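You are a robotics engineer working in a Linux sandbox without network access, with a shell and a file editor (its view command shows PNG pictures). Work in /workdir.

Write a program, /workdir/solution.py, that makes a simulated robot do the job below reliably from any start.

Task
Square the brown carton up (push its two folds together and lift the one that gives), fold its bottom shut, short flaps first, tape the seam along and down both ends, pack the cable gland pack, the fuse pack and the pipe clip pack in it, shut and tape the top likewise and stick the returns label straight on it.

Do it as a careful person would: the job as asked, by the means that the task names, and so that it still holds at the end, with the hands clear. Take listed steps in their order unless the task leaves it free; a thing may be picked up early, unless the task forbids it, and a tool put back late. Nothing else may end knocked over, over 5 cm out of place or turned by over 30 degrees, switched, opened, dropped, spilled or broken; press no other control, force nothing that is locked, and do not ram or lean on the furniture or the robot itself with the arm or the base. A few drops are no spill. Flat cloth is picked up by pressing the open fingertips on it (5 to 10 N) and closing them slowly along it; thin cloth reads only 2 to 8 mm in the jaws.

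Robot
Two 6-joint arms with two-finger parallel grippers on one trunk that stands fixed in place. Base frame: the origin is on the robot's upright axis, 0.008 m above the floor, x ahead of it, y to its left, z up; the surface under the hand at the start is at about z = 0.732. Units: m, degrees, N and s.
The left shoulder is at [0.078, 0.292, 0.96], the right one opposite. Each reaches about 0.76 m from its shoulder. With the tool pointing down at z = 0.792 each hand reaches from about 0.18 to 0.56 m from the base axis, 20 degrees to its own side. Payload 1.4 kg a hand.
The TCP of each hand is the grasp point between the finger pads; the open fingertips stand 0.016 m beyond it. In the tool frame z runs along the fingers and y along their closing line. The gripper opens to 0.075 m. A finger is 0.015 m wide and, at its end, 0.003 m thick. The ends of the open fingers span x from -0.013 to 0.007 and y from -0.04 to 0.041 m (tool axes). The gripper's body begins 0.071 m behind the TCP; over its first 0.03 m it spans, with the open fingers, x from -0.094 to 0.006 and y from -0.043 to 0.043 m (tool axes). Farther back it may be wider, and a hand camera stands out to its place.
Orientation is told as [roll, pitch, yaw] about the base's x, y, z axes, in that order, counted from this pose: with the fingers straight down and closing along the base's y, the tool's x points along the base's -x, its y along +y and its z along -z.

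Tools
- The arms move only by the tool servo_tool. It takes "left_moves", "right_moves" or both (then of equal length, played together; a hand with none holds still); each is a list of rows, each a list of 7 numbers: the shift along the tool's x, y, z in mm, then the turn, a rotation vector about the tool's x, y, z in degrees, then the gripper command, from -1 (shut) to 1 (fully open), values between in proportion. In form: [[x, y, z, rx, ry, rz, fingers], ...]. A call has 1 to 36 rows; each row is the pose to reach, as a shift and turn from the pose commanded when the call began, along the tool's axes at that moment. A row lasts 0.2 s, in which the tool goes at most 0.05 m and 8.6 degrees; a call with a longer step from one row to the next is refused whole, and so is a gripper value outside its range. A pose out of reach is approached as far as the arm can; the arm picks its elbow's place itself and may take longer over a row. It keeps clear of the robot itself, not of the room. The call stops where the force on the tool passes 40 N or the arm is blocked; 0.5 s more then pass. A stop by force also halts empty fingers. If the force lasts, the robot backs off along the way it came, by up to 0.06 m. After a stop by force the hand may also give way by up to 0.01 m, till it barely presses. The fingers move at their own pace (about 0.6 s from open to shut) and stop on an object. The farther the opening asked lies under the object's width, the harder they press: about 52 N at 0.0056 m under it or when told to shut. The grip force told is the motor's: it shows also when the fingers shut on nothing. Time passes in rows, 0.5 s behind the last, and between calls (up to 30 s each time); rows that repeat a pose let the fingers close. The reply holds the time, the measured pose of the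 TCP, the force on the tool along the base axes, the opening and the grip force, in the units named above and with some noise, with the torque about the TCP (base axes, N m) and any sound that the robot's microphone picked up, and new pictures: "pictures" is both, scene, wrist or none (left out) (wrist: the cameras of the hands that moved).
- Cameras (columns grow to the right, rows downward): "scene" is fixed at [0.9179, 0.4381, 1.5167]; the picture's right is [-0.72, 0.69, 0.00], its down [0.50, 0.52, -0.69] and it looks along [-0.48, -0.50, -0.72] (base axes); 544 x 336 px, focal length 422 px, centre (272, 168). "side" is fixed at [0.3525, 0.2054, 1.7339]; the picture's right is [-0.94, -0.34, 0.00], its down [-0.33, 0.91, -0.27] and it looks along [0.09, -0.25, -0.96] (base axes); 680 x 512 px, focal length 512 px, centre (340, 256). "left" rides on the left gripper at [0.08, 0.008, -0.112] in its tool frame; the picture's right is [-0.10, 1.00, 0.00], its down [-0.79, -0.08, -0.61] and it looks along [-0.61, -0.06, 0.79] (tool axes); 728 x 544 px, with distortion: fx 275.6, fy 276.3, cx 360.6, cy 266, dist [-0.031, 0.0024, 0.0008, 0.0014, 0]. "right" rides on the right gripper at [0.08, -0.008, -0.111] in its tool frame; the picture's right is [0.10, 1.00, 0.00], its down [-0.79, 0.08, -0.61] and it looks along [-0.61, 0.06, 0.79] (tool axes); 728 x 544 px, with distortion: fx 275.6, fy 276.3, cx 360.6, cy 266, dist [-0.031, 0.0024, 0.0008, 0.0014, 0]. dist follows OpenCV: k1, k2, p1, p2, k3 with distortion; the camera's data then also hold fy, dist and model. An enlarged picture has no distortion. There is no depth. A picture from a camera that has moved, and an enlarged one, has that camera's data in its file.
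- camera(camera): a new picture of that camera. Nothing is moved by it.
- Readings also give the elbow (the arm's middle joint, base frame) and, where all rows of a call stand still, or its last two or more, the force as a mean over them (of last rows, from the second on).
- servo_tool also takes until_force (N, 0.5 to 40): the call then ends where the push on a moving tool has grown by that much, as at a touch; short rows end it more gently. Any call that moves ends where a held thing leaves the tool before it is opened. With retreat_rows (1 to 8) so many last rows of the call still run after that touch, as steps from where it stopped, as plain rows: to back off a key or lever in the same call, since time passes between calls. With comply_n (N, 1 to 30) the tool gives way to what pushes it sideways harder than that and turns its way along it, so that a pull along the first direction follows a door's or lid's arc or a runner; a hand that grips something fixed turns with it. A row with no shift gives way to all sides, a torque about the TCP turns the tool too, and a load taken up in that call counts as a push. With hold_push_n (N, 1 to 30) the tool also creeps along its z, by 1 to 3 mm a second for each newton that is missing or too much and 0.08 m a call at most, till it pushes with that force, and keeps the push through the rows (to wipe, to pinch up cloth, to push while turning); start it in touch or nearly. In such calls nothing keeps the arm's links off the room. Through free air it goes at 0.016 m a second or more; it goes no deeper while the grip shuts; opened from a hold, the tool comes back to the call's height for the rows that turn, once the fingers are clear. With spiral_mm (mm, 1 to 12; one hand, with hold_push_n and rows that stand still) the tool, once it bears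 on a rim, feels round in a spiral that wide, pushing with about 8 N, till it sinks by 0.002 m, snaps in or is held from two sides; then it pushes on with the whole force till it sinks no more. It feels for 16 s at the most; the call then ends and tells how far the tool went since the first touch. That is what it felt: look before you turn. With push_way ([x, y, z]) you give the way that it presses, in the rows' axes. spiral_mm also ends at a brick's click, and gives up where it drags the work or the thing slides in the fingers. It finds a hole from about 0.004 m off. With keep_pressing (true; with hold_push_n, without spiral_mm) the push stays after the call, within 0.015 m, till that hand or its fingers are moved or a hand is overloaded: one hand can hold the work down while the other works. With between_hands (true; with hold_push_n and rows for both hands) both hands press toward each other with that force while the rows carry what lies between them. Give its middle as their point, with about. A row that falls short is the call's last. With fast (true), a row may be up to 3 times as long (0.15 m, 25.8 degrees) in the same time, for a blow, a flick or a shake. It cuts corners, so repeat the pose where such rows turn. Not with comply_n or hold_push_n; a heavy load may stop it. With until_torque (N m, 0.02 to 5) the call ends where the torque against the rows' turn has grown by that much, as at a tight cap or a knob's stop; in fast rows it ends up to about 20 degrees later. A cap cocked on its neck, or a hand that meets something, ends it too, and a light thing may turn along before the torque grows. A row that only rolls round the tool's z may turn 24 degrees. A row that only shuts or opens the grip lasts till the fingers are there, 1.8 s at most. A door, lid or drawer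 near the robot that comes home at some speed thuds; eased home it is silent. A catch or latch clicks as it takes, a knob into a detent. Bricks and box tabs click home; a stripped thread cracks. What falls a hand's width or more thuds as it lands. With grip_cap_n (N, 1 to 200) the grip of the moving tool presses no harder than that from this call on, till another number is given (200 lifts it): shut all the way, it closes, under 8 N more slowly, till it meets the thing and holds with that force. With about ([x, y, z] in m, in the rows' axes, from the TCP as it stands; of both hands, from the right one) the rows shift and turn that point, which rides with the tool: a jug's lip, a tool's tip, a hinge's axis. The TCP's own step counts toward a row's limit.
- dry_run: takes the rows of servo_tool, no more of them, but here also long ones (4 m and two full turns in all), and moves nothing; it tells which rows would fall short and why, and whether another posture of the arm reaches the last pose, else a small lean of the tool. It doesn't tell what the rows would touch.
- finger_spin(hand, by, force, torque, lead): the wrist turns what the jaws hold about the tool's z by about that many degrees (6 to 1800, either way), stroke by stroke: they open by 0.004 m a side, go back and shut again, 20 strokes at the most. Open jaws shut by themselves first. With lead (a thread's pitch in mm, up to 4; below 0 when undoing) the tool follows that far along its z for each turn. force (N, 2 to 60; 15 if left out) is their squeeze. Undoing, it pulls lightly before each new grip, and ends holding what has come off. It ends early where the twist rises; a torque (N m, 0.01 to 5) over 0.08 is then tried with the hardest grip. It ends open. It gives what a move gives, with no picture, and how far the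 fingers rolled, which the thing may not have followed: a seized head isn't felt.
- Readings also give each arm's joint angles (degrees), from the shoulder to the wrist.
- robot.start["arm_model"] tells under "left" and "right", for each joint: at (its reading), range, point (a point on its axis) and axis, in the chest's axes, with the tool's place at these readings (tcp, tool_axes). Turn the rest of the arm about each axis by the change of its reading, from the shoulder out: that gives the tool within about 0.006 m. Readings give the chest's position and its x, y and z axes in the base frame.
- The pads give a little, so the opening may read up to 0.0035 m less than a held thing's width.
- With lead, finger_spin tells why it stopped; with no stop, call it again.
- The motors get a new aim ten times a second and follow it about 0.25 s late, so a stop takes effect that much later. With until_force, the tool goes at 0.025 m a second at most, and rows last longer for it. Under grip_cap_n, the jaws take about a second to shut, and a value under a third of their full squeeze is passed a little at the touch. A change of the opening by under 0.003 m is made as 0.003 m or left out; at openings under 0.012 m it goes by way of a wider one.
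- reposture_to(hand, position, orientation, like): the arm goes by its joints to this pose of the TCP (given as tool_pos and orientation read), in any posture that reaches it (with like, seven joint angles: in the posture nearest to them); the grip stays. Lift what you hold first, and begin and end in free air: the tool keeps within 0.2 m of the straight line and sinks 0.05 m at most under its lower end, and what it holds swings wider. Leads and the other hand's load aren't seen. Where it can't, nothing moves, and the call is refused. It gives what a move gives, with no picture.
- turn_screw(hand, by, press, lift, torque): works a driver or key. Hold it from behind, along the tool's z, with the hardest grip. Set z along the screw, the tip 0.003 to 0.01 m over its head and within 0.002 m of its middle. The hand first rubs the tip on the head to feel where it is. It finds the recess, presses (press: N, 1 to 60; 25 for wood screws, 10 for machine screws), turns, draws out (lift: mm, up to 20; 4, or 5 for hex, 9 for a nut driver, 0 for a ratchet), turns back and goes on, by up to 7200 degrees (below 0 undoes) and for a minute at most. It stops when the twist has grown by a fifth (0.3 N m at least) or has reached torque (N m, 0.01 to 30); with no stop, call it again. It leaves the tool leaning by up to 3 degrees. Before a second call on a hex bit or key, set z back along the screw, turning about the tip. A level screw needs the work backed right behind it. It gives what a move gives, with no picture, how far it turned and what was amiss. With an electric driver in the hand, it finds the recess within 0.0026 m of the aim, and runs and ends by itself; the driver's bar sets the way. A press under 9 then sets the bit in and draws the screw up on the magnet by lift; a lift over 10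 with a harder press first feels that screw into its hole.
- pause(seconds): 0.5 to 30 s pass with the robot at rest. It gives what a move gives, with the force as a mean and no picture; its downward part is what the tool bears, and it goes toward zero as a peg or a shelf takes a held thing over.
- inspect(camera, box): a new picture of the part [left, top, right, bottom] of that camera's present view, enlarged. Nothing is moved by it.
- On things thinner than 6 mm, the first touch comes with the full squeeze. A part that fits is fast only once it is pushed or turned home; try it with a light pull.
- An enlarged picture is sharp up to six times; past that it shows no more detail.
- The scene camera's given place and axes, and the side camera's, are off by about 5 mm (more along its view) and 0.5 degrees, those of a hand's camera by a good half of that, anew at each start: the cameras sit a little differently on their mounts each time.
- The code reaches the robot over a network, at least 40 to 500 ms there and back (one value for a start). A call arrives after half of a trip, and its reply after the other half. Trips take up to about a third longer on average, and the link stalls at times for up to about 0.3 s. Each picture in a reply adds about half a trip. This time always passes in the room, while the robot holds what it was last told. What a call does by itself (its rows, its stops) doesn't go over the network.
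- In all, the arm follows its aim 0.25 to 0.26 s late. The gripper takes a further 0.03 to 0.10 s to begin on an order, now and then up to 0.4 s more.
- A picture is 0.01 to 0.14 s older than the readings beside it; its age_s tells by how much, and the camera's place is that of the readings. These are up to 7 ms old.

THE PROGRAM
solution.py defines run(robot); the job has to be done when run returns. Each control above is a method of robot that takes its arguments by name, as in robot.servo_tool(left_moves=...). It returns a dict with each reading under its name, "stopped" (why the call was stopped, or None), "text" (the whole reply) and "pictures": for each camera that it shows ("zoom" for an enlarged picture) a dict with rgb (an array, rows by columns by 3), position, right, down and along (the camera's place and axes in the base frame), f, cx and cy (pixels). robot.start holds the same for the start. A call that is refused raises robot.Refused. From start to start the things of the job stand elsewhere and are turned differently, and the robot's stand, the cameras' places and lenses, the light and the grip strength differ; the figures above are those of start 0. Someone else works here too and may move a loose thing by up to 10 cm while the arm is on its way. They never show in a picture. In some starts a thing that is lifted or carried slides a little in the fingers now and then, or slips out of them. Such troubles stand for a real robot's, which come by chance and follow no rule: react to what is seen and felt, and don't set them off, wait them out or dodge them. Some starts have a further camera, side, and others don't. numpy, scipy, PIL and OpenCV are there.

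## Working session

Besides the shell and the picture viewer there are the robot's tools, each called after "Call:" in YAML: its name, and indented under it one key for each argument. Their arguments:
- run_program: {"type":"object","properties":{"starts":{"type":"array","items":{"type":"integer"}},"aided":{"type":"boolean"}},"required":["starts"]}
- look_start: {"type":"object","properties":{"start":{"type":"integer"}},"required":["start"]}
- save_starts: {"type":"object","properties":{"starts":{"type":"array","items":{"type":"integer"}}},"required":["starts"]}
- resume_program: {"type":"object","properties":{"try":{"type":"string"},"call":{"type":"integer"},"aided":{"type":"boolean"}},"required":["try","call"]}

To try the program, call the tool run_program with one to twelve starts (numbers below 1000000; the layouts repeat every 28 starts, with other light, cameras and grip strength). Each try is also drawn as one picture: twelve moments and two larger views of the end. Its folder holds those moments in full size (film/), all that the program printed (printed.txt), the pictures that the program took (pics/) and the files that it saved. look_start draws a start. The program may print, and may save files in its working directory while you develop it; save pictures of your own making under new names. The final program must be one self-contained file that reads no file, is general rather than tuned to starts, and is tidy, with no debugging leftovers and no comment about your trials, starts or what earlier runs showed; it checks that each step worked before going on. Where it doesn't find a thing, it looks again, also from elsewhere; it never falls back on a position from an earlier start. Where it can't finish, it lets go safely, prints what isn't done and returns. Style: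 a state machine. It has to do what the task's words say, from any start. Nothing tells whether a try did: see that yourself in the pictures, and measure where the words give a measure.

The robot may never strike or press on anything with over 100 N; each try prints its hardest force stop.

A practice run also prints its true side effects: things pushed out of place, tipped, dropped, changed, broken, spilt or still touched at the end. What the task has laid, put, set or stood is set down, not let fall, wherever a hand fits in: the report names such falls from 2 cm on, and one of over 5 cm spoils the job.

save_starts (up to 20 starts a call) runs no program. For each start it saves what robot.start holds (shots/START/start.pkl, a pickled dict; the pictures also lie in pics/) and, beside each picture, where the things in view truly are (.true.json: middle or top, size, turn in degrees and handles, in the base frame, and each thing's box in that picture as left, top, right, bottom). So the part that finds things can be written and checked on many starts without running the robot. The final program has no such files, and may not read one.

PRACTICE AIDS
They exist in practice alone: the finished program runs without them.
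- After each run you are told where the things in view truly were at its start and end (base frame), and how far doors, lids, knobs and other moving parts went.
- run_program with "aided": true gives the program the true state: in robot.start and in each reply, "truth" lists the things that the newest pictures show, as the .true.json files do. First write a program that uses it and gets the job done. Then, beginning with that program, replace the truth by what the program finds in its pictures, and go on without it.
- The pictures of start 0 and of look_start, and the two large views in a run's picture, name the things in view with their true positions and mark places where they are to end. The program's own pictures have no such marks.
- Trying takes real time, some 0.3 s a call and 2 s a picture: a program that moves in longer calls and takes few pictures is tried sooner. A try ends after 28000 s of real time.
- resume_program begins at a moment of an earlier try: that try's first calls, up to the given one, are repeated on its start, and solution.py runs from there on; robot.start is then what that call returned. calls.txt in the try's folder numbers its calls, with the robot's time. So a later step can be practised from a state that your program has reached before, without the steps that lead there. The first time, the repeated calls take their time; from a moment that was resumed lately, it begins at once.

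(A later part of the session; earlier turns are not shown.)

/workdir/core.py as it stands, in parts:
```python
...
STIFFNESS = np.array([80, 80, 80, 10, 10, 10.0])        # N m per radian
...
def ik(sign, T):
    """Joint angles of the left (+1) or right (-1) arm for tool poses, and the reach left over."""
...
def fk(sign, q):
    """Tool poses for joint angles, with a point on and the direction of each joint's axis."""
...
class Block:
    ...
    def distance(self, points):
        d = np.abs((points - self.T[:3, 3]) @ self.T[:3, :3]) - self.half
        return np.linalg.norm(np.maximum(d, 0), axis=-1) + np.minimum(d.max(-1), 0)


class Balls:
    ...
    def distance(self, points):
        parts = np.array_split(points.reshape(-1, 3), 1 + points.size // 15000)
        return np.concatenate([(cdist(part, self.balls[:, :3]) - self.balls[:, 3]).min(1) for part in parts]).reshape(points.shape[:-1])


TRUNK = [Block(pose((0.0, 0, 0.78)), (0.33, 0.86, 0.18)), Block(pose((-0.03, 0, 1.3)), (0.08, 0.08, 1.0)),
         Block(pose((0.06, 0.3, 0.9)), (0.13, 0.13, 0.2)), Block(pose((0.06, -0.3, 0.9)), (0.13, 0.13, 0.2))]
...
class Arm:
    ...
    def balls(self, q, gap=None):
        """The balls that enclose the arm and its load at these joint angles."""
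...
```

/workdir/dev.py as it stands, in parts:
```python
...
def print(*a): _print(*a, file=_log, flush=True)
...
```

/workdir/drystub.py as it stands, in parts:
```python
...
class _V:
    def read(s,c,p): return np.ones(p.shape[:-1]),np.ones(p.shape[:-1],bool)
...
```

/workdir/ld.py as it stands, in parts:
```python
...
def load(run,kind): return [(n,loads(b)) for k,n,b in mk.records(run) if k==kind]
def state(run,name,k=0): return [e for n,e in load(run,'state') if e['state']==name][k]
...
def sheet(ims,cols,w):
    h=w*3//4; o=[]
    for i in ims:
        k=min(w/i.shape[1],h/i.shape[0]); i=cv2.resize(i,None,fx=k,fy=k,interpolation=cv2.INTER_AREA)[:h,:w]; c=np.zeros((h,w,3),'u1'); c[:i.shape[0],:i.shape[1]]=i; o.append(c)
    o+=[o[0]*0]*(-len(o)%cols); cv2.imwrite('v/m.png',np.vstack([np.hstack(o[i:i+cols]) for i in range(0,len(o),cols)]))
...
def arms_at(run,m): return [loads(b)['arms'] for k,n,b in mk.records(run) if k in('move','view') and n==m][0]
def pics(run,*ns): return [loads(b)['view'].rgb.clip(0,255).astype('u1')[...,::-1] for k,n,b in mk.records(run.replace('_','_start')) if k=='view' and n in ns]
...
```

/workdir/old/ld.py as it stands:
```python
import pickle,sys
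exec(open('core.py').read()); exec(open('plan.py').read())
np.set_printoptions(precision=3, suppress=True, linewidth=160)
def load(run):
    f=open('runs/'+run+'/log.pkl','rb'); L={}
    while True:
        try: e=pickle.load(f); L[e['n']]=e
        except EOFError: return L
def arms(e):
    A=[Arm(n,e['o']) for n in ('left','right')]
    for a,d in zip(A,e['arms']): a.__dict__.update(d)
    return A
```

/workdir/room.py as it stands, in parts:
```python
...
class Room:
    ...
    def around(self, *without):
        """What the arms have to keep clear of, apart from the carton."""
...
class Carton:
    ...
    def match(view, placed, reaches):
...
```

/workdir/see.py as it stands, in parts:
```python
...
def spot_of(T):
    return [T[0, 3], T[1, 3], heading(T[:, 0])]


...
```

```bash
cd /workdir && cat room.py
```

```text
# ---------------------------------------------------------------- the things on the table

def disc(radius, middle):
    return np.array([(radius * cos(a), radius * sin(a), 0) for a in range(0, 360, 18)]) + middle


class Thing:
    """Something that stands on the table: the pieces of it that show a colour, the box that encloses it,
    and the stretch of table and the turns in which it is looked for."""

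    def __init__(self, name, colour, pieces, size, middle, region, yaws, load=None):
        self.name, self.colour, self.pieces, self.region, self.yaws = name, colour, pieces, region, yaws
        self.size, self.middle, self.load = np.array(size), np.array([*middle, size[2] / 2]), load
        self.T = self.held = self.holder = None

    def burden(self, arm, held):
        """Tells an arm that it holds the thing, with the tool at this pose in the thing's frame."""
        H, load, self.holder = inv(held), self.load, arm.name
        arm.carry(load.weight, app(H, load.middle), app(H, load.contact), np.column_stack([app(H, load.balls[:, :3]), load.balls[:, 3]]))
        return arm

    def find_hold(self, view, tool, held):
        """Between the jaws the thing can have slid. Returns the tool's pose in its frame, or None if it is not made out.
        Nothing can be told while the hand hides its main piece."""
        def shape(x):
            return [app(tool @ inv(held @ pose(x[:3], rot(Z, x[3]))), piece) for piece in self.pieces]

        if app(inv(held), self.pieces[0].mean(0))[0] < -0.05:
            return held
        x, share = max((fit([view], shape, self.colour, (along, 0, out, 0), (0.02, 0.004, 0.02, 3), (0.016, 0.008, 0.004, 0.003))
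                        for along, out in ((0, 0), (0.02, 0), (-0.02, 0), (0, -0.02))), key=lambda found: found[1])
        return held @ pose(x[:3] * [1, 0, 1]) if share > 0.5 else None

    def block(self, T=None):
        return Block(self.T if T is None else T, self.size, self.middle)

    def refine(self, views, z, guess, play=0.003):
        """Fits the thing to the views, with some play in its height. That counts in full only if more than one piece is seen."""
        x, share = fit(views, lambda x: [app(place(x, x[3]), piece) for piece in self.pieces], self.colour, [*guess, z], (0.02, 0.02, 10, play))
        T = place(x, x[3])
        seen = sorted(sum(len(view.edges([app(T, piece)], self.colour, 0.004)[0]) for view in views) for piece in self.pieces)
        return share * min(1, seen[-2:][0] / 15), T

    def candidates(self, views, z, region):
        corners = np.concatenate(self.pieces)
        extent = np.sqrt(np.ptp(corners[:, 0]) * np.ptp(corners[:, 1]))
        step = 0.02 if extent > 0.2 else 0.008
        spots = patches(views, self.colour, *region, z + min(0.08, 0.9 * corners[:, 2].max()), extent)
        radius = 5 * step + np.linalg.norm(self.middle[:2]) * 1.5
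        return sorted((search(views, self.pieces, self.colour, np.array([*spot[:2], z]), radius, step, self.yaws)
                       for spot in spots), key=lambda found: -found[0])

    def find(self, views, z, enough=0.55):
        """Looks for the thing where it was last, then anywhere. Returns whether it was found."""
        tries = []
        if self.T is not None:
            tries.append(self.refine(views, z, spot_of(self.T)))
        if not tries or tries[0][0] < 0.8:
            tries += [self.refine(views, z, x) for _, x in self.candidates(views, z, self.region)[:1]]
        share, T = max(tries, key=lambda found: found[0], default=(0, None))
        if share > enough:
            self.T = pose((*T[:2, 3], z), T[:3, :3])
        return share > enough


LEFT_PART, MIDDLE_PART = ((0.05, -0.3), (0.9, 0.7)), ((0.2, -0.45), (0.72, 0.25))
RIGHT_PART, BACK_PART = ((-0.05, -0.85), (0.85, -0.1)), ((0.4, -0.6), (1.0, 0.45))
FLAT = pose((0, 0, 0.0066), rot(X, 90))
TABLE, LABEL_HEIGHT = 1.38, 0.0755
HUB, HANDLE = disc(0.0365, (-0.001, 0.009, 0.054)), cuboid((0.126, 0.02, 0.029), (-0.125, -0.02, 0.03))
SLANT = pose(R=rot(X, -29.5))
ROLLER = np.array([0.105, -0.0555, 0.029])

# What matters in carrying a thing: its weight and middle, its working point, balls that enclose it, its width
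# between the jaws, how wide they open and how hard they grip for it, and how far it may lie off in them.
Load = namedtuple('Load', 'weight middle contact balls width gap force slack')
GUN = Load(4.3, [0, -0.01, 0.029], ROLLER,
           np.array([(0.03 * cos(a), 0.009 + 0.03 * sin(a), 0.029, 0.031) for a in range(0, 360, 60)]
                    + [(0.07, -0.04, 0.029, 0.028), (0.092, -0.05, 0.015, 0.016), (0.092, -0.05, 0.043, 0.016)]
                    + [(x, -0.02, 0.029, 0.018) for x in (-0.08, -0.11, -0.14, -0.17)]), 0.022, 0.05, 200, 0.009)


def pack_load(size):
    radius = size[2] / 2
    balls = [(x, y, radius, radius) for x in np.linspace(-1, 1, 4) * (size[0] / 2 - 0.7 * radius)
             for y in np.array([-1, 1]) * (size[1] / 2 - 0.7 * radius)]
    return Load(1.0, radius * Z, radius * Z, np.array(balls), size[1], OPEN, 25, 0.012)


class Room:
    """The table and what stands on it."""

    def __init__(self):
        self.z, self.edge = 0.74, None
        self.flat = Thing('carton', 'brown', carton_pieces(FLAT, corner=2), (0.37, 0.25, 0.013), (0, 0),
                          MIDDLE_PART, range(-180, 0, 10))
        self.gun = Thing('tape gun', 'blue', [HUB, HANDLE], (0.307, 0.125, 0.058), (-0.038, -0.003),
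                         RIGHT_PART, range(-90, 91, 9), GUN)
        self.label = Thing('returns label', 'white', [cuboid((0.076, 0.114, 0.0002), (0, 0, LABEL_HEIGHT))],
                           (0.12, 0.118, 0.075), (0, 0.026), LEFT_PART, range(-180, 0, 10))
        self.leaflet = Thing('leaflet', 'white', [app(SLANT, cuboid((0.42, 0.002, 0.303), (0, 0, 0.1515)))],
                             (0.42, 0.193, 0.265), (0, 0.0965), BACK_PART, range(-160, -39, 5))
        self.packs = [Thing(name, colour, [cuboid(size, (0, 0, size[2] / 2))], size, (0, 0), LEFT_PART, range(0, 180, 12), pack_load(size))
                      for name, colour, size in (('cable gland pack', 'yellow', (0.1, 0.054, 0.04)),
                                                 ('pipe clip pack', 'red', (0.095, 0.05, 0.038)),
                                                 ('fuse pack', 'green', (0.078, 0.054, 0.02)))]

    def around(self, *without):
        """What the arms have to keep clear of, apart from the carton."""
        blocks = [Block(pose((0.5, 0, self.z - 0.1)), (2, 3, 0.2)),
                  Block(self.leaflet.T @ SLANT, (0.42, 0.1, 0.31), (0, 0.05, 0.155))]
        if self.label not in without:
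            blocks.append(Block(self.label.T, (0.076, 0.114, 0.002), (0, 0, LABEL_HEIGHT)))
        loose = [thing for thing in [self.gun] + self.packs if thing not in without and thing.T is not None and thing.held is None]
        return blocks + [thing.block() for thing in [self.label] + loose]

    def find_edge(self, views):
        """Finds the table's front edge and its left end, as a frame midway on that edge whose x points onto the table."""
        spots = grid((0, -0.7), (1.4, 1.0), 0.005, self.z)
        light, seen = np.moveaxis([view.read('light', spots) for view in views], 1, 0)
        light = np.ma.median(np.ma.masked_array(light, seen == 0), 0).filled(np.nan).astype(np.float32)
        for thing in (self.flat, self.leaflet):
            light[thing.block().distance(spots) < 0.01] = np.nan

        def darkening(T, low, high):
            lines = grid(low, high, 0.005, 0)
            outer, inner = (sample(light, (app(T, lines + d * X) - spots[0, 0]) / 0.005, np.nan) for d in (-0.01, 0.01))
            score = np.nansum(np.clip(outer - inner, -0.04, 0.04), 0)
            return score.max(), T @ pose(lines[0, score.argmax(), 0] * X)

        front = max((darkening(pose(self.flat.T[:3, 3], rot(Z, heading(self.leaflet.T[:, 1]) + turn)), (-0.3, -0.4), (-0.09, 0.6))
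                     for turn in range(-22, 23)), key=lambda found: found[0])[1]
        corner = darkening(front @ pose(R=rot(Z, -90)), (-0.8, 0.05), (-0.62, 0.65))[1]
        self.edge = corner @ pose(TABLE / 2 * X, rot(Z, 90))

    def inset(self, points):
        """How far points are from the table's front edge and ends."""
        x, y, _ = np.moveaxis(app(inv(self.edge), points), -1, 0)
        return np.minimum(x, TABLE / 2 - np.abs(y))


class Carton:
    """The opened carton: its frame, the angle at its corners and the angles of its upper and lower flaps. From
    being lifted until it is seen again, there are other poses in which it may have come to rest."""

    def __init__(self, B, corner=90.0, upper=OPENED, lower=OPENED):
        self.B, self.corner, self.upper, self.lower, self.others = B, corner, upper, lower, []

    def pieces(self):
        return carton_pieces(self.B, self.upper, self.lower, self.corner)

    def ends(self):
        """How far down and up it extends in its own frame."""
        return [sign * (0.0525 + 0.074 * max(0, cos(min(angles)))) for sign, angles in ((-1, self.lower), (1, self.upper))]

    def with_flaps(self, angles):
        """The angles of the upper flaps, with some of them changed."""
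        return [angles.get(side, angle) for side, angle in enumerate(self.upper)]

    def upper_end(self):
        return 'top' if self.lower == SHUT else 'bottom'

    def at(self, B):
        return Carton(B, self.corner, self.upper, self.lower)

    def blocks(self):
        """One block round the carton and its flaps."""
        foot, top = self.ends()
        return [Block(self.B, (0.228 + WIDTH * abs(cos(self.corner)), 0.008 + WIDTH * sin(self.corner), top - foot), (top + foot) / 2 * Z)]

    def find(self, views, loose):
        """Fits the carton to the views, near where it was or else up to a hand's width from there. Returns the
        share of its outline that agrees, or 0 if that is too small."""
        loose = list(loose)

        def state(x):
            upper = np.array(self.upper, float)
            upper[loose] = x[4:]
            return pose((*x[:2], self.B[2, 3]), rot(Z, x[2]) @ self.B[:3, :3]), upper, self.lower, x[3]

        def refined(x):
            return fit(views, lambda x: carton_pieces(*state(x)), 'brown', [*x, self.corner, *np.array(self.upper)[loose]],
                       [0.02, 0.02, 10, 6] + [12] * len(loose), (0.024, 0.012, 0.006, 0.004))

        x, share = refined([*self.B[:2, 3], 0])
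        if share < 0.75:
            pieces = [piece - self.B[:3, 3] for piece in self.pieces()]
            other = refined(search(views, pieces, 'brown', self.B[:3, 3], 0.12, 0.015, range(-35, 36, 7))[1])
            x, share = max((x, share), other, key=lambda found: found[1])
        if share > 0.55:
            self.B, self.upper, _, self.corner = state(x)
        return share * (share > 0.55)


# ---------------------------------------------------------------- calibration

def nudge(x):
    return pose(x[:3], Rotation.from_rotvec(x[3:], degrees=True).as_matrix())


Shot = namedtuple('Shot', 'camera tool view')


def calibrate(shots, pieces, guess):
    """Finds the errors of the arms and of the camera mounts under which all shots show the flat carton in
    one place. Returns them with that place (x, y, yaw, z), and corrects the shots' views."""
    signs, cameras = {'left': 1, 'right': -1}, sorted({shot.camera for shot in shots})
    spread = np.array([1, 1, 1, 2, 2, 2, 0.004, 0.004, 0.004] * 2 + [0.003, 0.003, 0.004, 0.4, 0.4, 0.4] * len(cameras)
                      + [0.05, 0.05, 10, 0.01])
    x = start = np.r_[np.zeros(len(spread) - 4), guess]
    seats = np.array([inv(shot.tool) @ shot.view.T for shot in shots])
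    taken = {name: [shot.camera == name for shot in shots] for name in signs}
    joints = {name: ik(signs[name], np.array([shot.tool for shot in shots])[taken[name]])[0] for name in signs}

    def unpack(x):
        errors = {name: (v[:6], v[6:]) for name, v in zip(signs, x[:18].reshape(2, 9))}
        mounts = {camera: nudge(v) for camera, v in zip(cameras, x[18:-4].reshape(-1, 6))}
        tools = np.tile(pose(), (len(shots), 1, 1))
        for name, (offset, shift) in errors.items():
            tools[taken[name]] = pose(shift) @ fk(signs[name], joints[name] + offset)[0]
        poses = tools @ seats @ [mounts[shot.camera] for shot in shots]
        return errors, mounts, poses, app(place(x[-4:], x[-1]), pieces)

    def match(view, placed, reaches):
        def shape(v):
            return app(view.T @ nudge(v) @ inv(view.T), placed)

        v, share = fit([view], shape, 'brown', np.zeros(6), [0.02] * 3 + [6] * 3, reaches)
        rays, ends, _ = view.edges(shape(v), 'brown', 0.004)
        good = (np.abs(misses(view.T, np.concatenate(shape(v)), rays, ends)) < 0.002) & (share > 0.6)
        return rays[good], ends[good]

    def off(x):
        poses, placed = unpack(x)[2:]
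        return np.concatenate([misses(T, np.concatenate(placed), *seen) for T, seen in zip(poses, found)])

    for reaches in ((0.04, 0.02, 0.008, 0.004), (0.01, 0.004)):
        found = [match(shot.view, unpack(x)[3], reaches) for shot in shots]
        x = least_squares(lambda x: np.r_[np.arcsinh(off(x) / 0.005), (x - start) / spread], x, x_scale=spread, max_nfev=15).x
        for shot, T in zip(shots, unpack(x)[2]):
            shot.view.T = T
    if np.mean([len(rays) > 0 for rays, _ in found]) < 0.75 or np.percentile(np.abs(off(x)), 90) > 0.004:
        raise Setback('the pictures do not agree on where the carton lies')
    return *unpack(x)[:2], x[-4:]
```

```bash
cd /workdir && cat job4.py step4.py; grep -h "hold " runs/11[0-9]_start*/log.txt | awk '{print}' | grep -v "'-\?[0-4],-\?[0-4],-\?[0-5]'" | cut -c1-130 | head -50
```

```text
class Packing(Taping):
    """Turning the carton over and filling it."""

    def turn_over(self):
        """From here on the carton's frame points to its top."""
        self.carton = Carton(self.carton.B @ pose(R=rot(X, 180)), 180 - self.carton.corner, OPENED, SHUT)
        return self.turn

    def turn(self):
        """Lifted off its middle, the carton swings round by a quarter turn."""
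        distance, angle = apart(self.carton.B, self.work @ ON_ITS_SIDE)
        if distance < 0.035 and angle < 12:
            return self.stand
        self.lift_by_walls(PIVOT, 0.187 if angle > 60 else 0.135, self.work @ ON_ITS_SIDE)
        return self.turn

    def take_pack(self):
        arm, room = self.left, self.room
        pack = next((pack for pack in room.packs if 'pack the ' + pack.name not in self.done), None)
        if pack is None:
            return self.fold_short_flaps
        self.centre()
        try:
            plan_packing(arm, room, pack, self.carton)
        except Setback:
            self.put_aside(pack, app(self.carton.B, rim(0.3, 0.24, FLOOR)))
        self.fetch(arm, pack, lambda: plan_packing(arm, room, pack, self.carton))
        return self.stow_pack

    def stow_pack(self):
        body, arm, B = self.body, self.left, self.carton.B
        pack = next(pack for pack in self.room.packs if pack.held is not None)
        self.rest(self.right, self.obstacles(), 10)
        body.travel(arm, way_in(B, pack, pack.held)[0], self.obstacles())
        self.check_hold(arm, pack)
        if self.moved():
            return self.stow_pack
        poses = list(way_in(B, pack, pack.held))
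        for k, T in enumerate(poses[:-1]):
            body.go(arm, T, speed=0.06)
            if np.linalg.norm(arm.error()) > 0.018:
                body.go(arm, poses[k::-1], speed=0.06)
                raise Setback('the hand does not go into the carton')
            body.settle(arm, tries=2)
        body.go(arm, [poses[-1], Way(poses[-1], -1.5 * Z)], speed=0.04)
        if arm.error()[2] > 0.02:
            body.go(arm, poses[::-1], speed=0.06)
            raise Setback('the %s does not go down into the carton' % pack.name)
        arm.carry()
        pack.T, pack.held = arm.T @ inv(pack.held), None
        body.go(arm, arm.goal)
        body.grip(arm, pack.size[1] + 0.007)
        body.go(arm, poses[-2::-1], speed=0.06)
        if not self.inside(pack):
            raise Setback('the %s is not in the carton' % pack.name)
        return self.take_pack

    def inside(self, pack):
        """Looks into the carton from above, and counts a pack as packed if it shows there."""
        self.rest(self.left, self.obstacles(), -20)
        self.look_at(self.right, app(self.carton.B, 0.03 * X), (0.33, 0.38), 0.97)
        amount = self.eyes.view('right').read(pack.colour, app(self.carton.B, grid((-0.1, -0.07), (0.1, 0.07), 0.005, 0)))[0]
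        if amount.sum() * 0.005 ** 2 > 0.15 * pack.size[0] * pack.size[1]:
            self.done.add('pack the ' + pack.name)
        return 'pack the ' + pack.name in self.done


# ---------------------------------------------------------------- turning the carton over and packing it

PIVOT, ON_ITS_SIDE = (0, 0.04, 0.007), pose((0, 0.03, 0.079), rot(Z, -12) @ rot(X, 90))
FLOOR = -0.045
Berth = namedtuple('Berth', 'across lean height')
BERTHS = {'cable gland pack': Berth(0.039, 20, 0), 'pipe clip pack': Berth(-0.032, -10, 0), 'fuse pack': Berth(0.004, 0, 0.039)}


def packing_holds(pack):
    return pack_holds(pack, (-50, -40, -30), pack.size[0] / 2 - 0.022)


def way_in(B, pack, held):
    """Poses of the tool from above the open carton down to a pack's berth. The hand only just fits in: it goes
    down midway between the end walls, and leans to lay the pack to one side."""
    across, lean, height = BERTHS[pack.name]
    facing, tilt = rot(Z, heading(-held[:, 0])), np.degrees(np.arccos(-held[2, 2]))
    corners = cuboid(pack.size, pack.middle)
    outline = np.vstack([corners, app(held, [(-0.096, 0, -0.05), (0.099, 0, -0.134)])])

    def tool(least_tilt, up):
        R = rot(X, lean) @ rot(Y, min(0, tilt - least_tilt)) @ facing
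        along = outline @ R[0]
        return pose((0.002 - (along.max() + along.min()) / 2, across - min(up, 0.045) * sin(lean),
                     FLOOR + height + up - (corners @ R[2]).min()), R) @ held

    return B @ [tool(60, 0.19 - height), tool(53, 0.11 - height), tool(42, 0.045), tool(40, 0)]


def plan_packing(arm, room, pack, carton):
    holds, around = packing_holds(pack), room.around(*room.packs)
    ways = [way_in(carton.B, pack, held) for held in holds.held]
    cost = Options(arm, ways, [around] * 4, pack.size[1], holds.cost + 6 * (holds.held[:, 2, 2] + cos(45)) ** 2).rating
    cost = rate_holds(arm, pack.T @ holds.taken, room.around(pack) + carton.blocks(), OPEN, cost)
    if cost.min() > 6:
        raise Setback('the %s lies awkwardly' % pack.name)
    return holds.taken[cost.argmin()], holds.held[cost.argmin()], None
~ 111 hold False ('661,-191,770', 0)
~ 131 hold False ('657,-192,769', 1)
~ 425 hold False ('456,-89,996', 35)
~ 86 hold False ('665,-188,769', 1)
```

```bash
cd /workdir && cat > slips.py <<'E'
import re,glob,sys
for f in sorted(glob.glob('runs/*/log.txt')):
    run=f.split('/')[1]
    if int(run[:3])<int(sys.argv[1]): continue
    out=[];n=0;st=''
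    for l in open(f):
        if l[0]=='=': st=l.split()[2]
        m=re.match(r"~ (\d+) hold (.*)",l)
        if m:
            n+=1
            v=re.match(r"\('(-?\d+),(-?\d+),(-?\d+)'",m[2])
            if not v or max(abs(int(x)) for x in v.groups())>7: out.append(f"{st}@{m[1]}:{v and ','.join(v.groups())} t{l.strip().split()[-1][:-1]}")
        if 'left the tool' in l and st!='fold_long_flaps': out.append(f"{st}@{l.split()[1]}:LEFT")
        if 'slipped from' in l: out.append(f"{st}@{l.split()[1]}:LOST")
    if n: print(run.replace('start',''),n,' '.join(out)[:330])
E
python3 slips.py 93
```

```text
093_34 15 
093_36 2 
093_47 16 
093_53 4 
094_56 7 
094_58 9 turn@400:LOST turn@the:LOST
094_59 4 
094_60 4 
094_62 4 
094_64 5 turn@388:LOST turn@the:LOST turn@412:LOST turn@the:LOST
103_64 17 turn@389:LOST turn@the:LOST take_pack@456:None t0 stow_pack@479:None t32 stow_pack@479:LOST stow_pack@the:LOST take_pack@543:None t2 take_pack@560:None t1 take_pack@577:None t2 take_pack@594:None t1 take_pack@611:None t1 take_pack@628:None t1 take_pack@646:None t1 take_pack@682:None t1 take_pack@702:None t1 take_pack@720:None t0
104_65 25 take_gun@239:None t0 take_gun@255:None t1 take_gun@275:None t0 take_gun@292:None t1 take_gun@308:None t2 take_gun@328:None t1 take_gun@346:None t1 take_gun@381:None t0 take_gun@399:None t1 take_gun@415:None t1 take_gun@429:None t1 take_gun@444:None t2 take_gun@459:None t0 take_gun@477:None t0 take_gun@503:None t0 take_gun@520:No
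104_66 5 arrange@89:None t1
104_67 30 take_gun@219:None t1 take_gun@239:None t1 take_gun@256:None t1 take_gun@275:None t1 take_gun@293:None t0 take_gun@312:None t1 take_gun@331:None t1 take_gun@369:None t1 take_gun@385:None t1 take_gun@401:None t1 take_gun@416:None t1 take_gun@432:None t1 take_gun@448:None t0 take_gun@465:None t0 take_gun@488:None t1 take_gun@504:No
104_69 8 arrange@99:None t2 arrange@115:None t3 arrange@132:None t2 arrange@150:None t2 arrange@167:-2,0,-8 t2 arrange@169:None t1
104_70 34 take_gun@377:None t1 take_gun@393:None t1 take_gun@409:None t1 take_gun@425:None t2 take_gun@441:None t1 take_gun@457:None t1 take_gun@473:None t1 take_gun@500:None t1 take_gun@519:None t1 take_gun@535:None t1 take_gun@552:None t2 take_gun@571:None t1 take_gun@587:None t1 take_gun@606:None t1 take_gun@634:None t1 take_gun@652:No
104_71 5 arrange@144:9,0,-3 t0
104_72 5 arrange@70:None t1
110_27 15 
110_57 30 arrange@93:-3,-0,-12 t1 arrange@111:None t0 arrange@131:None t1 arrange@151:-5,0,-12 t2 arrange@169:-3,0,-12 t1 arrange@193:LEFT arrange@the:LOST turn@559:LOST turn@the:LOST take_pack@638:-9,0,-7 t2 take_pack@660:-3,0,-10 t1 take_pack@680:-3,0,-10 t2 take_pack@701:-5,0,-11 t2 take_pack@720:-2,0,-10 t1 take_pack@742:-8,0,-10 t2 t
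110_66 5 arrange@69:10,0,3 t0
110_68 19 turn@718:LOST turn@the:LOST take_pack@784:-1,0,-8 t0
110_69 19 arrange@95:-2,0,-8 t2 stow_pack@425:None t35 take_pack@454:4,0,-14 t1 take_pack@474:3,0,-9 t7 take_pack@496:3,0,-14 t1
110_71 2 
110_73 26 start_tape@448:-0,0,-8 t6 turn@595:LOST turn@the:LOST take_pack@710:-7,0,-8 t1 take_pack@729:-5,0,-9 t0 take_pack@750:-5,0,-10 t0 take_pack@771:-7,0,-9 t1
110_74 18 
111_74 1 
119_27 7 
119_57 30 arrange@86:None t1 arrange@100:-3,-0,-10 t1 take_gun@457:16,0,-26 t0 stow_pack@665:LEFT stow_pack@the:LOST
119_66 4 
119_69 2 
119_71 16 park_gun@357:3,0,17 t14 take_pack@459:-6,0,-9 t10 park_gun@691:2,0,24 t18
119_75 20 
119_76 19 start_tape@685:LEFT start_tape@the:LOST
119_90 21 
```

```bash
cd /workdir && W=190 ./rg 119_76 350 480 "travel\|settle" c | cut -c1-150 | sed 's/# wall.*//' | head -90
```

```text
~ 350 carton 0.8586309523809523 4 share 0.86 441,-85,799 y-46.0 c93 0,0,0,0 
= 350 stand 642s wall 87 bbf=90 fbf=90 lbf=90 @450,-85,796 y-46 t90
= 350 take_pack 642s wall 87 bbf=90 fbf=90 lbf=90 @450,-85,796 y-46 t90
~ 354 carton 0.861812778603269 4 share 0.86 441,-85,799 y-46.0 c93 0,0,0,0 
 355 travel l 222,309,814 e -5,6,3 F 0,-3,-4 g 75 
 357 travel l 216,301,801 e -2,8,1 F -0,-5,-8 g 75 
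 358 settle l 219,294,801 e 1,1,1 F -0,-5,-8 g 75 
 359 settle l 218,293,799 e 1,-0,-0 F 0,-4,-6 g 75 
 360 fetch l 213,270,763 e -1,6,4 F -1,-9,-17 g 74 
 361 settle l 214,269,762 e 1,5,4 F -2,-12,-23 g 74 
 362 grip l 216,268,761 e 3,4,2 F -2,-11,-20 g 61 
 363 release l 216,268,761 e 3,3,2 F -2,-10,-20 g 61 
 364 grip l 213,266,763 e -1,1,4 F -1,-10,-20 g 74 
 365 release l 221,302,811 e 2,3,3 F 1,-1,-0 g 75 
~ 368 cable gland pack True 3 share 0.66 209,296, 116 222,294,763, 114.0
 369 travel l 227,308,816 e 3,3,4 F 1,-1,1 g 75 
 371 travel l 220,296,802 e 2,5,2 F -1,-5,-10 g 75 
 372 settle l 217,293,800 e -1,1,-0 F -0,-4,-7 g 75 
 373 fetch l 213,270,763 e -0,6,3 F -1,-8,-15 g 75 
 374 settle l 213,269,762 e -0,6,2 F -1,-11,-20 g 75 
 375 grip l 216,266,761 e 3,3,1 F -1,-8,-14 g 61 
 376 release l 216,266,761 e 3,3,1 F -1,-8,-14 g 61 
 377 grip l 213,265,763 e -0,1,3 F -1,-9,-17 g 75 
 378 release l 220,300,812 e 1,2,3 F 1,-1,0 g 75 
~ 381 cable gland pack True 3 share 0.67 208,294, 117 222,293,763, 114.0
 382 travel l 228,307,815 e 5,3,3 F 1,-1,1 g 75 
 384 travel l 220,295,801 e 1,3,-0 F -0,-4,-6 g 75 
 385 settle l 214,293,802 e -4,1,0 F 0,-3,-4 g 75 
 386 settle l 221,293,802 e 2,1,1 F 1,-2,-2 g 75 
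 387 settle l 220,293,802 e 2,1,1 F 1,-3,-3 g 75 
 388 fetch l 214,268,763 e -0,4,3 F -0,-6,-9 g 75 
 389 settle l 215,267,763 e 0,4,2 F -0,-8,-13 g 75 
 390 grip l 217,265,762 e 2,1,1 F -0,-6,-10 g 61 
 391 release l 217,265,762 e 2,1,1 F -0,-6,-10 g 61 
 392 grip l 215,264,763 e 0,0,3 F -0,-6,-11 g 74 
 393 release l 222,301,813 e 3,3,4 F 1,-0,1 g 75 
~ 396 cable gland pack True 3 share 0.69 209,293, 116 222,292,763, 114.0
 397 travel l 228,307,816 e 4,4,4 F 1,-1,1 g 75 
 399 travel l 221,296,804 e 2,4,2 F 0,-4,-7 g 75 
 400 settle l 219,294,803 e 0,1,1 F 1,-4,-6 g 75 
 401 fetch l 214,268,763 e -1,5,2 F 0,-5,-8 g 75 
 402 settle l 215,267,764 e -0,4,2 F 1,-6,-9 g 75 
 403 grip l 218,265,764 e 3,2,2 F 0,-6,-9 g 61 
 404 release l 218,265,764 e 3,2,2 F 0,-6,-9 g 61 
 405 grip l 217,265,764 e 2,2,2 F 0,-6,-9 g 74 
 406 release l 223,301,814 e 3,3,4 F 1,0,2 g 75 
~ 409 cable gland pack True 3 share 0.57 211,294, 116 222,292,763, 115.0
 410 travel l 227,306,815 e 1,3,4 F 2,-0,2 g 75 
 412 travel l 222,296,804 e 2,4,2 F 1,-3,-4 g 75 
 413 settle l 220,293,802 e 0,1,0 F 1,-3,-3 g 75 
 414 fetch l 215,269,763 e -1,6,2 F -1,-7,-12 g 74 
 415 settle l 216,268,763 e -0,5,2 F -1,-10,-18 g 74 
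 416 grip l 217,265,762 e 1,2,1 F -1,-8,-14 g 61 
 417 release l 217,265,762 e 1,2,1 F -1,-8,-14 g 61 
 418 grip l 215,263,764 e -1,0,3 F -0,-8,-14 g 75 
 419 release l 223,300,814 e 2,2,4 F 1,-0,1 g 75 
~ 422 cable gland pack True 3 share 0.56 211,292, 116 222,291,763, 116.0
 423 travel l 228,305,816 e 2,3,4 F 1,-1,1 g 75 
 425 travel l 222,296,806 e 2,3,3 F 1,-3,-4 g 75 
 426 settle l 221,294,803 e 1,0,0 F 2,-1,-1 g 75 
 427 fetch l 216,269,763 e -2,5,1 F -0,-6,-11 g 75 
 428 settle l 216,267,763 e -1,3,1 F 0,-7,-11 g 75 
 429 grip l 218,265,764 e 0,1,2 F -0,-7,-12 g 60 
 430 release l 218,265,764 e 0,1,2 F -0,-7,-12 g 60 
 431 grip l 217,264,764 e -1,-0,2 F 0,-6,-10 g 75 
 432 release l 223,301,815 e 2,2,4 F 1,0,2 g 75 
~ 435 cable gland pack True 3 share 0.59 210,291, 117 222,290,763, 117.0
 436 travel l 229,305,816 e 4,4,4 F 2,-0,2 g 75 
 438 travel l 224,297,807 e 4,5,4 F 1,-4,-6 g 75 
 439 settle l 219,292,803 e -2,-0,-0 F 1,-4,-5 g 75 
 440 fetch l 218,267,763 e -1,4,1 F -0,-6,-10 g 75 
 441 settle l 218,267,763 e -0,4,0 F -0,-8,-13 g 75 
 442 grip l 218,263,763 e -0,0,1 F 0,-5,-8 g 61 
 443 release l 218,263,763 e -0,0,1 F 0,-5,-8 g 60 
 444 grip l 218,263,763 e -0,0,1 F 0,-6,-9 g 74 
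 445 release l 222,301,816 e 1,3,4 F 1,-1,-1 g 74 
~ 448 cable gland pack True 3 share 0.58 210,290, 118 222,289,763, 117.0
!SETBACK 448 the cable gland pack cannot be taken [take_pack:2246, fetch:1766]
 449 come_away l 222,301,816 e 1,3,4 F 1,-1,-1 g 74 | r 309,-301,1021 e 1,-1,-1 F 0,0,1 g 0 
 450 travel l 307,300,1027 e -1,0,5 F 0,-0,-2 g 0 
 451 travel r 309,-301,1021 e 1,-1,-1 F 0,0,1 g 0 
= 451 take_pack 727s wall 87 bbf=90 rbf=90 @450,-85,796 y-46 t90
~ 455 carton 0.8283783783783784 4 share 0.83 441,-84,799 y-46.3 c93 0,0,0,0 
 456 travel l 230,283,820 e 2,6,2 F -1,-0,-3 g 75 
 458 travel l 222,286,808 e 2,6,2 F -1,-0,-3 g 75 
 459 settle l 220,282,807 e -0,2,0 F -1,-2,-2 g 75 
 460 settle l 220,280,808 e 0,1,1 F -1,-2,-2 g 75 
 461 fetch l 207,294,761 e 1,3,1 F 0,-2,0 g 75 
 462 settle l 205,293,760 e -1,2,-1 F 1,-4,3 g 75 
 463 grip l 205,294,760 e -1,3,0 F 0,-3,1 g 54 
```

```bash
cd /workdir && cat > t1.py <<'E'
exec(open('ld.py').read())
R='119_start76'
job=state(R,'take_pack')['job']; room=job.room
for n in (355,357,360,361,461):
    a=arms_at(R,n)[0]
    b=a.balls(a.q)
    print(n,a.q.round(0),'cmd',ik(1,a.command)[0].round(0),'goal',ik(1,a.goal)[0].round(0), a.T[:3,2].round(2), a.T[:3,0].round(2))
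    for k,o in enumerate(TRUNK+room.around(room.packs[0])):
        d=o.distance(b[:,:3])-b[:,3]
        if d.min()<0.02: print('   ',k,d.argmin(),round(d.min()*1000),b[d.argmin()].round(3))
print([ (p.name,spot_of(p.T)) for p in room.packs])
sheet(pics('119_76',356,366,367,368),2,600)
E
python3 t1.py
```

```text
355 [-21.   7. 139.  54.  61. -88.] cmd [-22.   7. 141.  47.  58. -89.] goal [-20.   7. 139.  52.  59. -87.] [-0.1  -0.55 -0.83] [-0.49  0.75 -0.44]
    0 14 12 [0.189 0.314 0.875 0.012]
357 [-19.   7. 142.  49.  61. -87.] cmd [-19.   7. 145.  42.  57. -88.] goal [-18.   8. 142.  48.  59. -87.] [-0.1  -0.54 -0.83] [-0.47  0.76 -0.44]
    0 14 5 [0.182 0.307 0.861 0.012]
360 [-12.  12. 149.  33.  58. -79.] cmd [-11.  14. 152.  24.  54. -79.] goal [-11.  14. 149.  31.  57. -78.] [-0.09 -0.56 -0.82] [-0.48  0.75 -0.46]
    0 16 0 [0.179 0.286 0.842 0.014]
    4 0 2 [0.246 0.286 0.753 0.005]
    10 4 15 [0.261 0.31  0.791 0.012]
361 [-11.  13. 149.  32.  58. -78.] cmd [-10.  15. 152.  22.  53. -78.] goal [-11.  14. 149.  31.  57. -78.] [-0.09 -0.56 -0.82] [-0.49  0.75 -0.45]
    0 16 2 [0.181 0.285 0.842 0.014]
    4 0 1 [0.247 0.286 0.752 0.005]
    10 4 14 [0.263 0.31  0.79  0.012]
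461 [ 21.  25. 138.  39.  96. -42.] cmd [ 22.  24. 140.  32.  92. -42.] goal [ 22.  25. 138.  39.  96. -41.] [-0.3   0.23 -0.92] [-0.38  0.86  0.34]
    0 10 4 [0.174 0.277 0.772 0.005]
    4 0 7 [0.241 0.312 0.759 0.005]
    10 1 16 [0.247 0.306 0.768 0.008]
[('cable gland pack', [np.float64(0.2112283360221839), np.float64(0.2939800673995706), np.float64(113.09581653993617)]), ('pipe clip pack', [np.float64(0.40001472694519896), np.float64(0.5257066574051746), np.float64(49.787723781939484)]), ('fuse pack', [np.float64(0.30924521986972264), np.float64(0.33055133223922134), np.float64(40.25773504931312)])]
```

View /workdir/v/m.png

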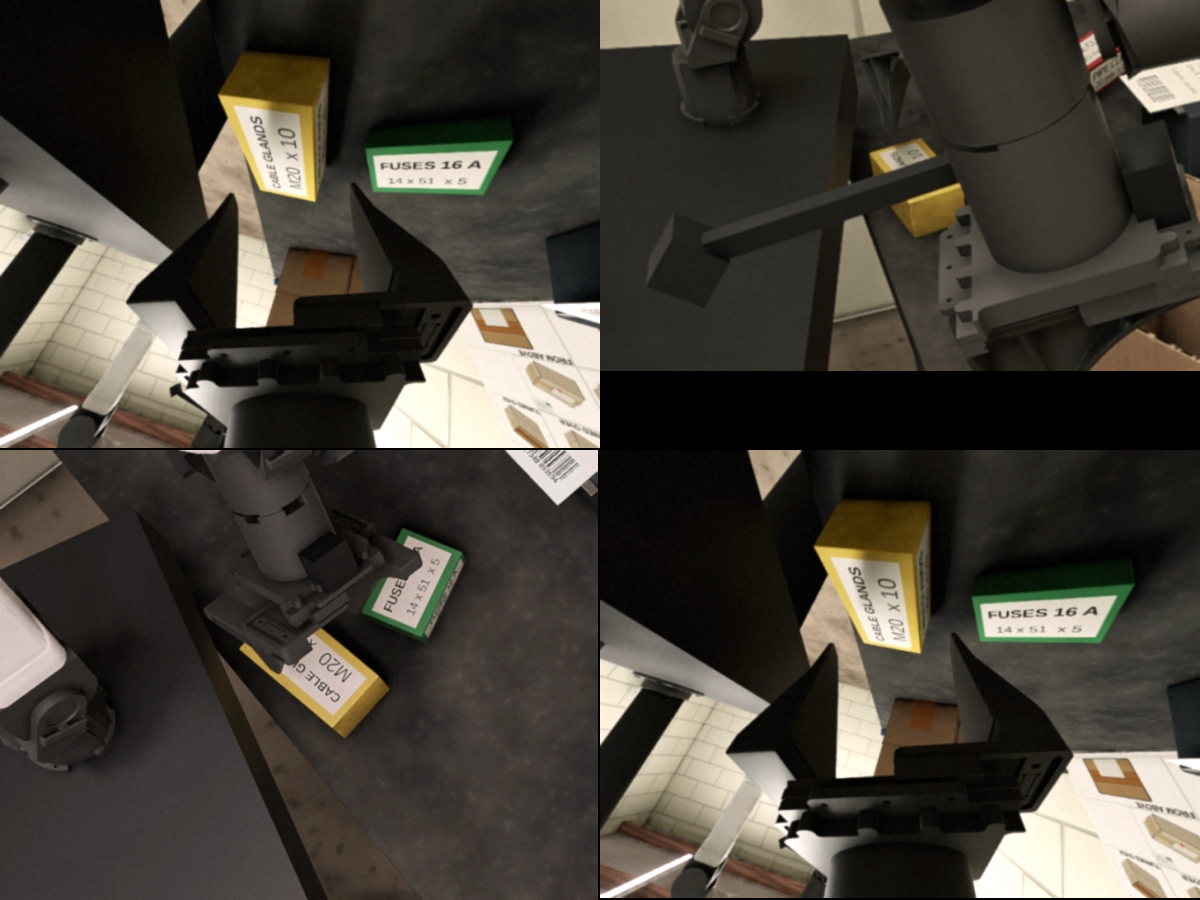

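```bash
cd /workdir && cat > t1.py <<'E'
exec(open('ld.py').read())
R='119_start76'
for n,e in load(R,'move'):
    if n in list(range(355,366))+[450,456,458,459,461,462,463,464]:
        a=e['arms'][0]
        print(n,a.q.round(0),'lag',(ik(1,a.told)[0]-ik(1,a.command)[0]).round(1),'tq',(STIFFNESS*np.radians(ik(1,a.told)[0]-ik(1,a.command)[0])).round(2), round(a.gap*1000,1))
print(a.offset,a.shift)
a=arms_at(R,361)[0]; b=a.balls(a.q); print(b[20:].round(3)); print(fk(1,a.q)[1].round(3))
E
python3 t1.py; grep -A12 "side effects\|hardest" runs/119_start76/printed.txt | head -20
```

```text
355 [-21.   7. 139.  54.  61. -88.] lag [-0.  -1.6 -0.7  0.9  1.7 -0.1] tq [-0.07 -2.18 -0.97  0.15  0.3  -0.02] 74.8
357 [-19.   7. 142.  49.  61. -87.] lag [-0.5 -1.4 -0.8  1.5  1.9 -0.6] tq [-0.77 -2.01 -1.08  0.27  0.33 -0.1 ] 74.8
358 [-18.   7. 142.  48.  59. -87.] lag [-0.5 -1.7 -0.9  1.6  2.2 -0.4] tq [-0.64 -2.31 -1.3   0.28  0.38 -0.07] 74.8
359 [-18.   8. 142.  48.  59. -86.] lag [-0.2 -1.5 -0.9  1.3  2.2 -0.1] tq [-0.32 -2.13 -1.22  0.22  0.38 -0.01] 74.8
360 [-12.  12. 149.  33.  58. -79.] lag [-1.2 -2.4 -1.   2.9  2.5 -1.2] tq [-1.64 -3.39 -1.42  0.51  0.43 -0.2 ] 74.5
361 [-11.  13. 149.  32.  58. -78.] lag [-1.6 -3.1 -1.6  4.1  3.3 -0.6] tq [-2.2  -4.38 -2.17  0.72  0.57 -0.1 ] 74.5
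362 [-11.  13. 149.  31.  58. -78.] lag [-1.3 -2.8 -1.4  3.2  2.9 -0.9] tq [-1.87 -3.98 -1.98  0.55  0.51 -0.15] 61.3
363 [-11.  13. 149.  31.  58. -78.] lag [-1.3 -2.9 -1.4  3.1  2.9 -0.8] tq [-1.83 -3.99 -1.97  0.55  0.51 -0.14] 61.3
364 [-11.  13. 149.  32.  57. -77.] lag [-1.2 -2.9 -1.5  4.2  2.6 -0.4] tq [-1.66 -4.07 -2.09  0.74  0.45 -0.07] 74.5
365 [-19.   7. 140.  52.  61. -88.] lag [ 0.4 -0.5 -0.6  1.   1.5  0.3] tq [ 0.5  -0.71 -0.81  0.18  0.27  0.04] 75.0
450 [ 1. -8. 97. 77. 92.  0.] lag [ 1.4  0.7 -0.8  0.6  1.8  0.1] tq [ 1.9   1.04 -1.05  0.1   0.32  0.02] 0.0
456 [ 23.  19. 128.  56.  97. -40.] lag [-0.2 -0.1 -0.8  1.1  1.6  0.6] tq [-0.28 -0.18 -1.17  0.2   0.28  0.11] 75.0
458 [ 23.  19. 131.  53.  97. -40.] lag [-0.2  0.  -0.8  1.2  1.7  0.5] tq [-0.25  0.03 -1.15  0.21  0.29  0.09] 75.0
459 [ 23.  19. 131.  52.  95. -40.] lag [-0.3  1.  -0.8  1.4  2.2  0.2] tq [-0.36  1.41 -1.15  0.24  0.38  0.04] 75.0
461 [ 21.  25. 138.  39.  96. -42.] lag [-0.7 -0.3 -0.8  1.3  1.4 -0.5] tq [-1.01 -0.39 -1.06  0.22  0.24 -0.09] 75.0
462 [ 22.  25. 138.  39.  96. -41.] lag [-1.  -0.1 -0.4  1.   2.1 -0.8] tq [-1.34 -0.1  -0.56  0.17  0.37 -0.14] 75.0
463 [ 22.  25. 138.  39.  96. -41.] lag [-0.8 -0.1 -0.5  1.1  2.4 -0.6] tq [-1.16 -0.08 -0.66  0.2   0.42 -0.1 ] 53.8
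464 [ 23.  21. 137.  44.  96. -40.] lag [-0.2  1.1 -0.2 -0.2  1.7  0.1] tq [-0.23  1.51 -0.3  -0.04  0.3   0.02] 53.8
[ 0.322  0.612 -0.345  5.318  2.04   0.853] [0.006 0.    0.001]
[[0.201 0.303 0.852 0.018]
 [0.227 0.314 0.841 0.018]
 [0.253 0.324 0.831 0.018]
 [0.218 0.277 0.868 0.018]
 [0.244 0.287 0.857 0.018]
 [0.27  0.298 0.847 0.018]
 [0.235 0.25  0.883 0.018]
 [0.261 0.261 0.873 0.018]
 [0.287 0.272 0.863 0.018]
 [0.247 0.304 0.882 0.034]
 [0.249 0.321 0.907 0.034]
 [0.252 0.338 0.931 0.034]
 [0.255 0.352 0.952 0.034]
 [0.227 0.347 0.876 0.01 ]
 [0.217 0.361 0.867 0.01 ]
 [0.207 0.376 0.858 0.01 ]
 [0.198 0.391 0.849 0.01 ]
 [0.184 0.412 0.837 0.017]
 [0.265 0.272 0.895 0.02 ]
 [0.286 0.345 0.924 0.046]
 [0.314 0.351 0.917 0.046]
 [0.27  0.342 1.004 0.046]
 [0.253 0.339 1.054 0.048]
 [0.237 0.335 1.103 0.052]
 [0.22  0.332 1.152 0.06 ]
 [0.204 0.329 1.201 0.068]
 [0.187 0.325 1.25  0.068]
 [0.137 0.315 1.217 0.06 ]]
[[0.06  0.3   0.96 ]
 [0.08  0.304 0.96 ]
 [0.137 0.315 1.217]
 [0.27  0.342 1.004]
 [0.252 0.338 0.933]
 [0.252 0.338 0.933]]
```

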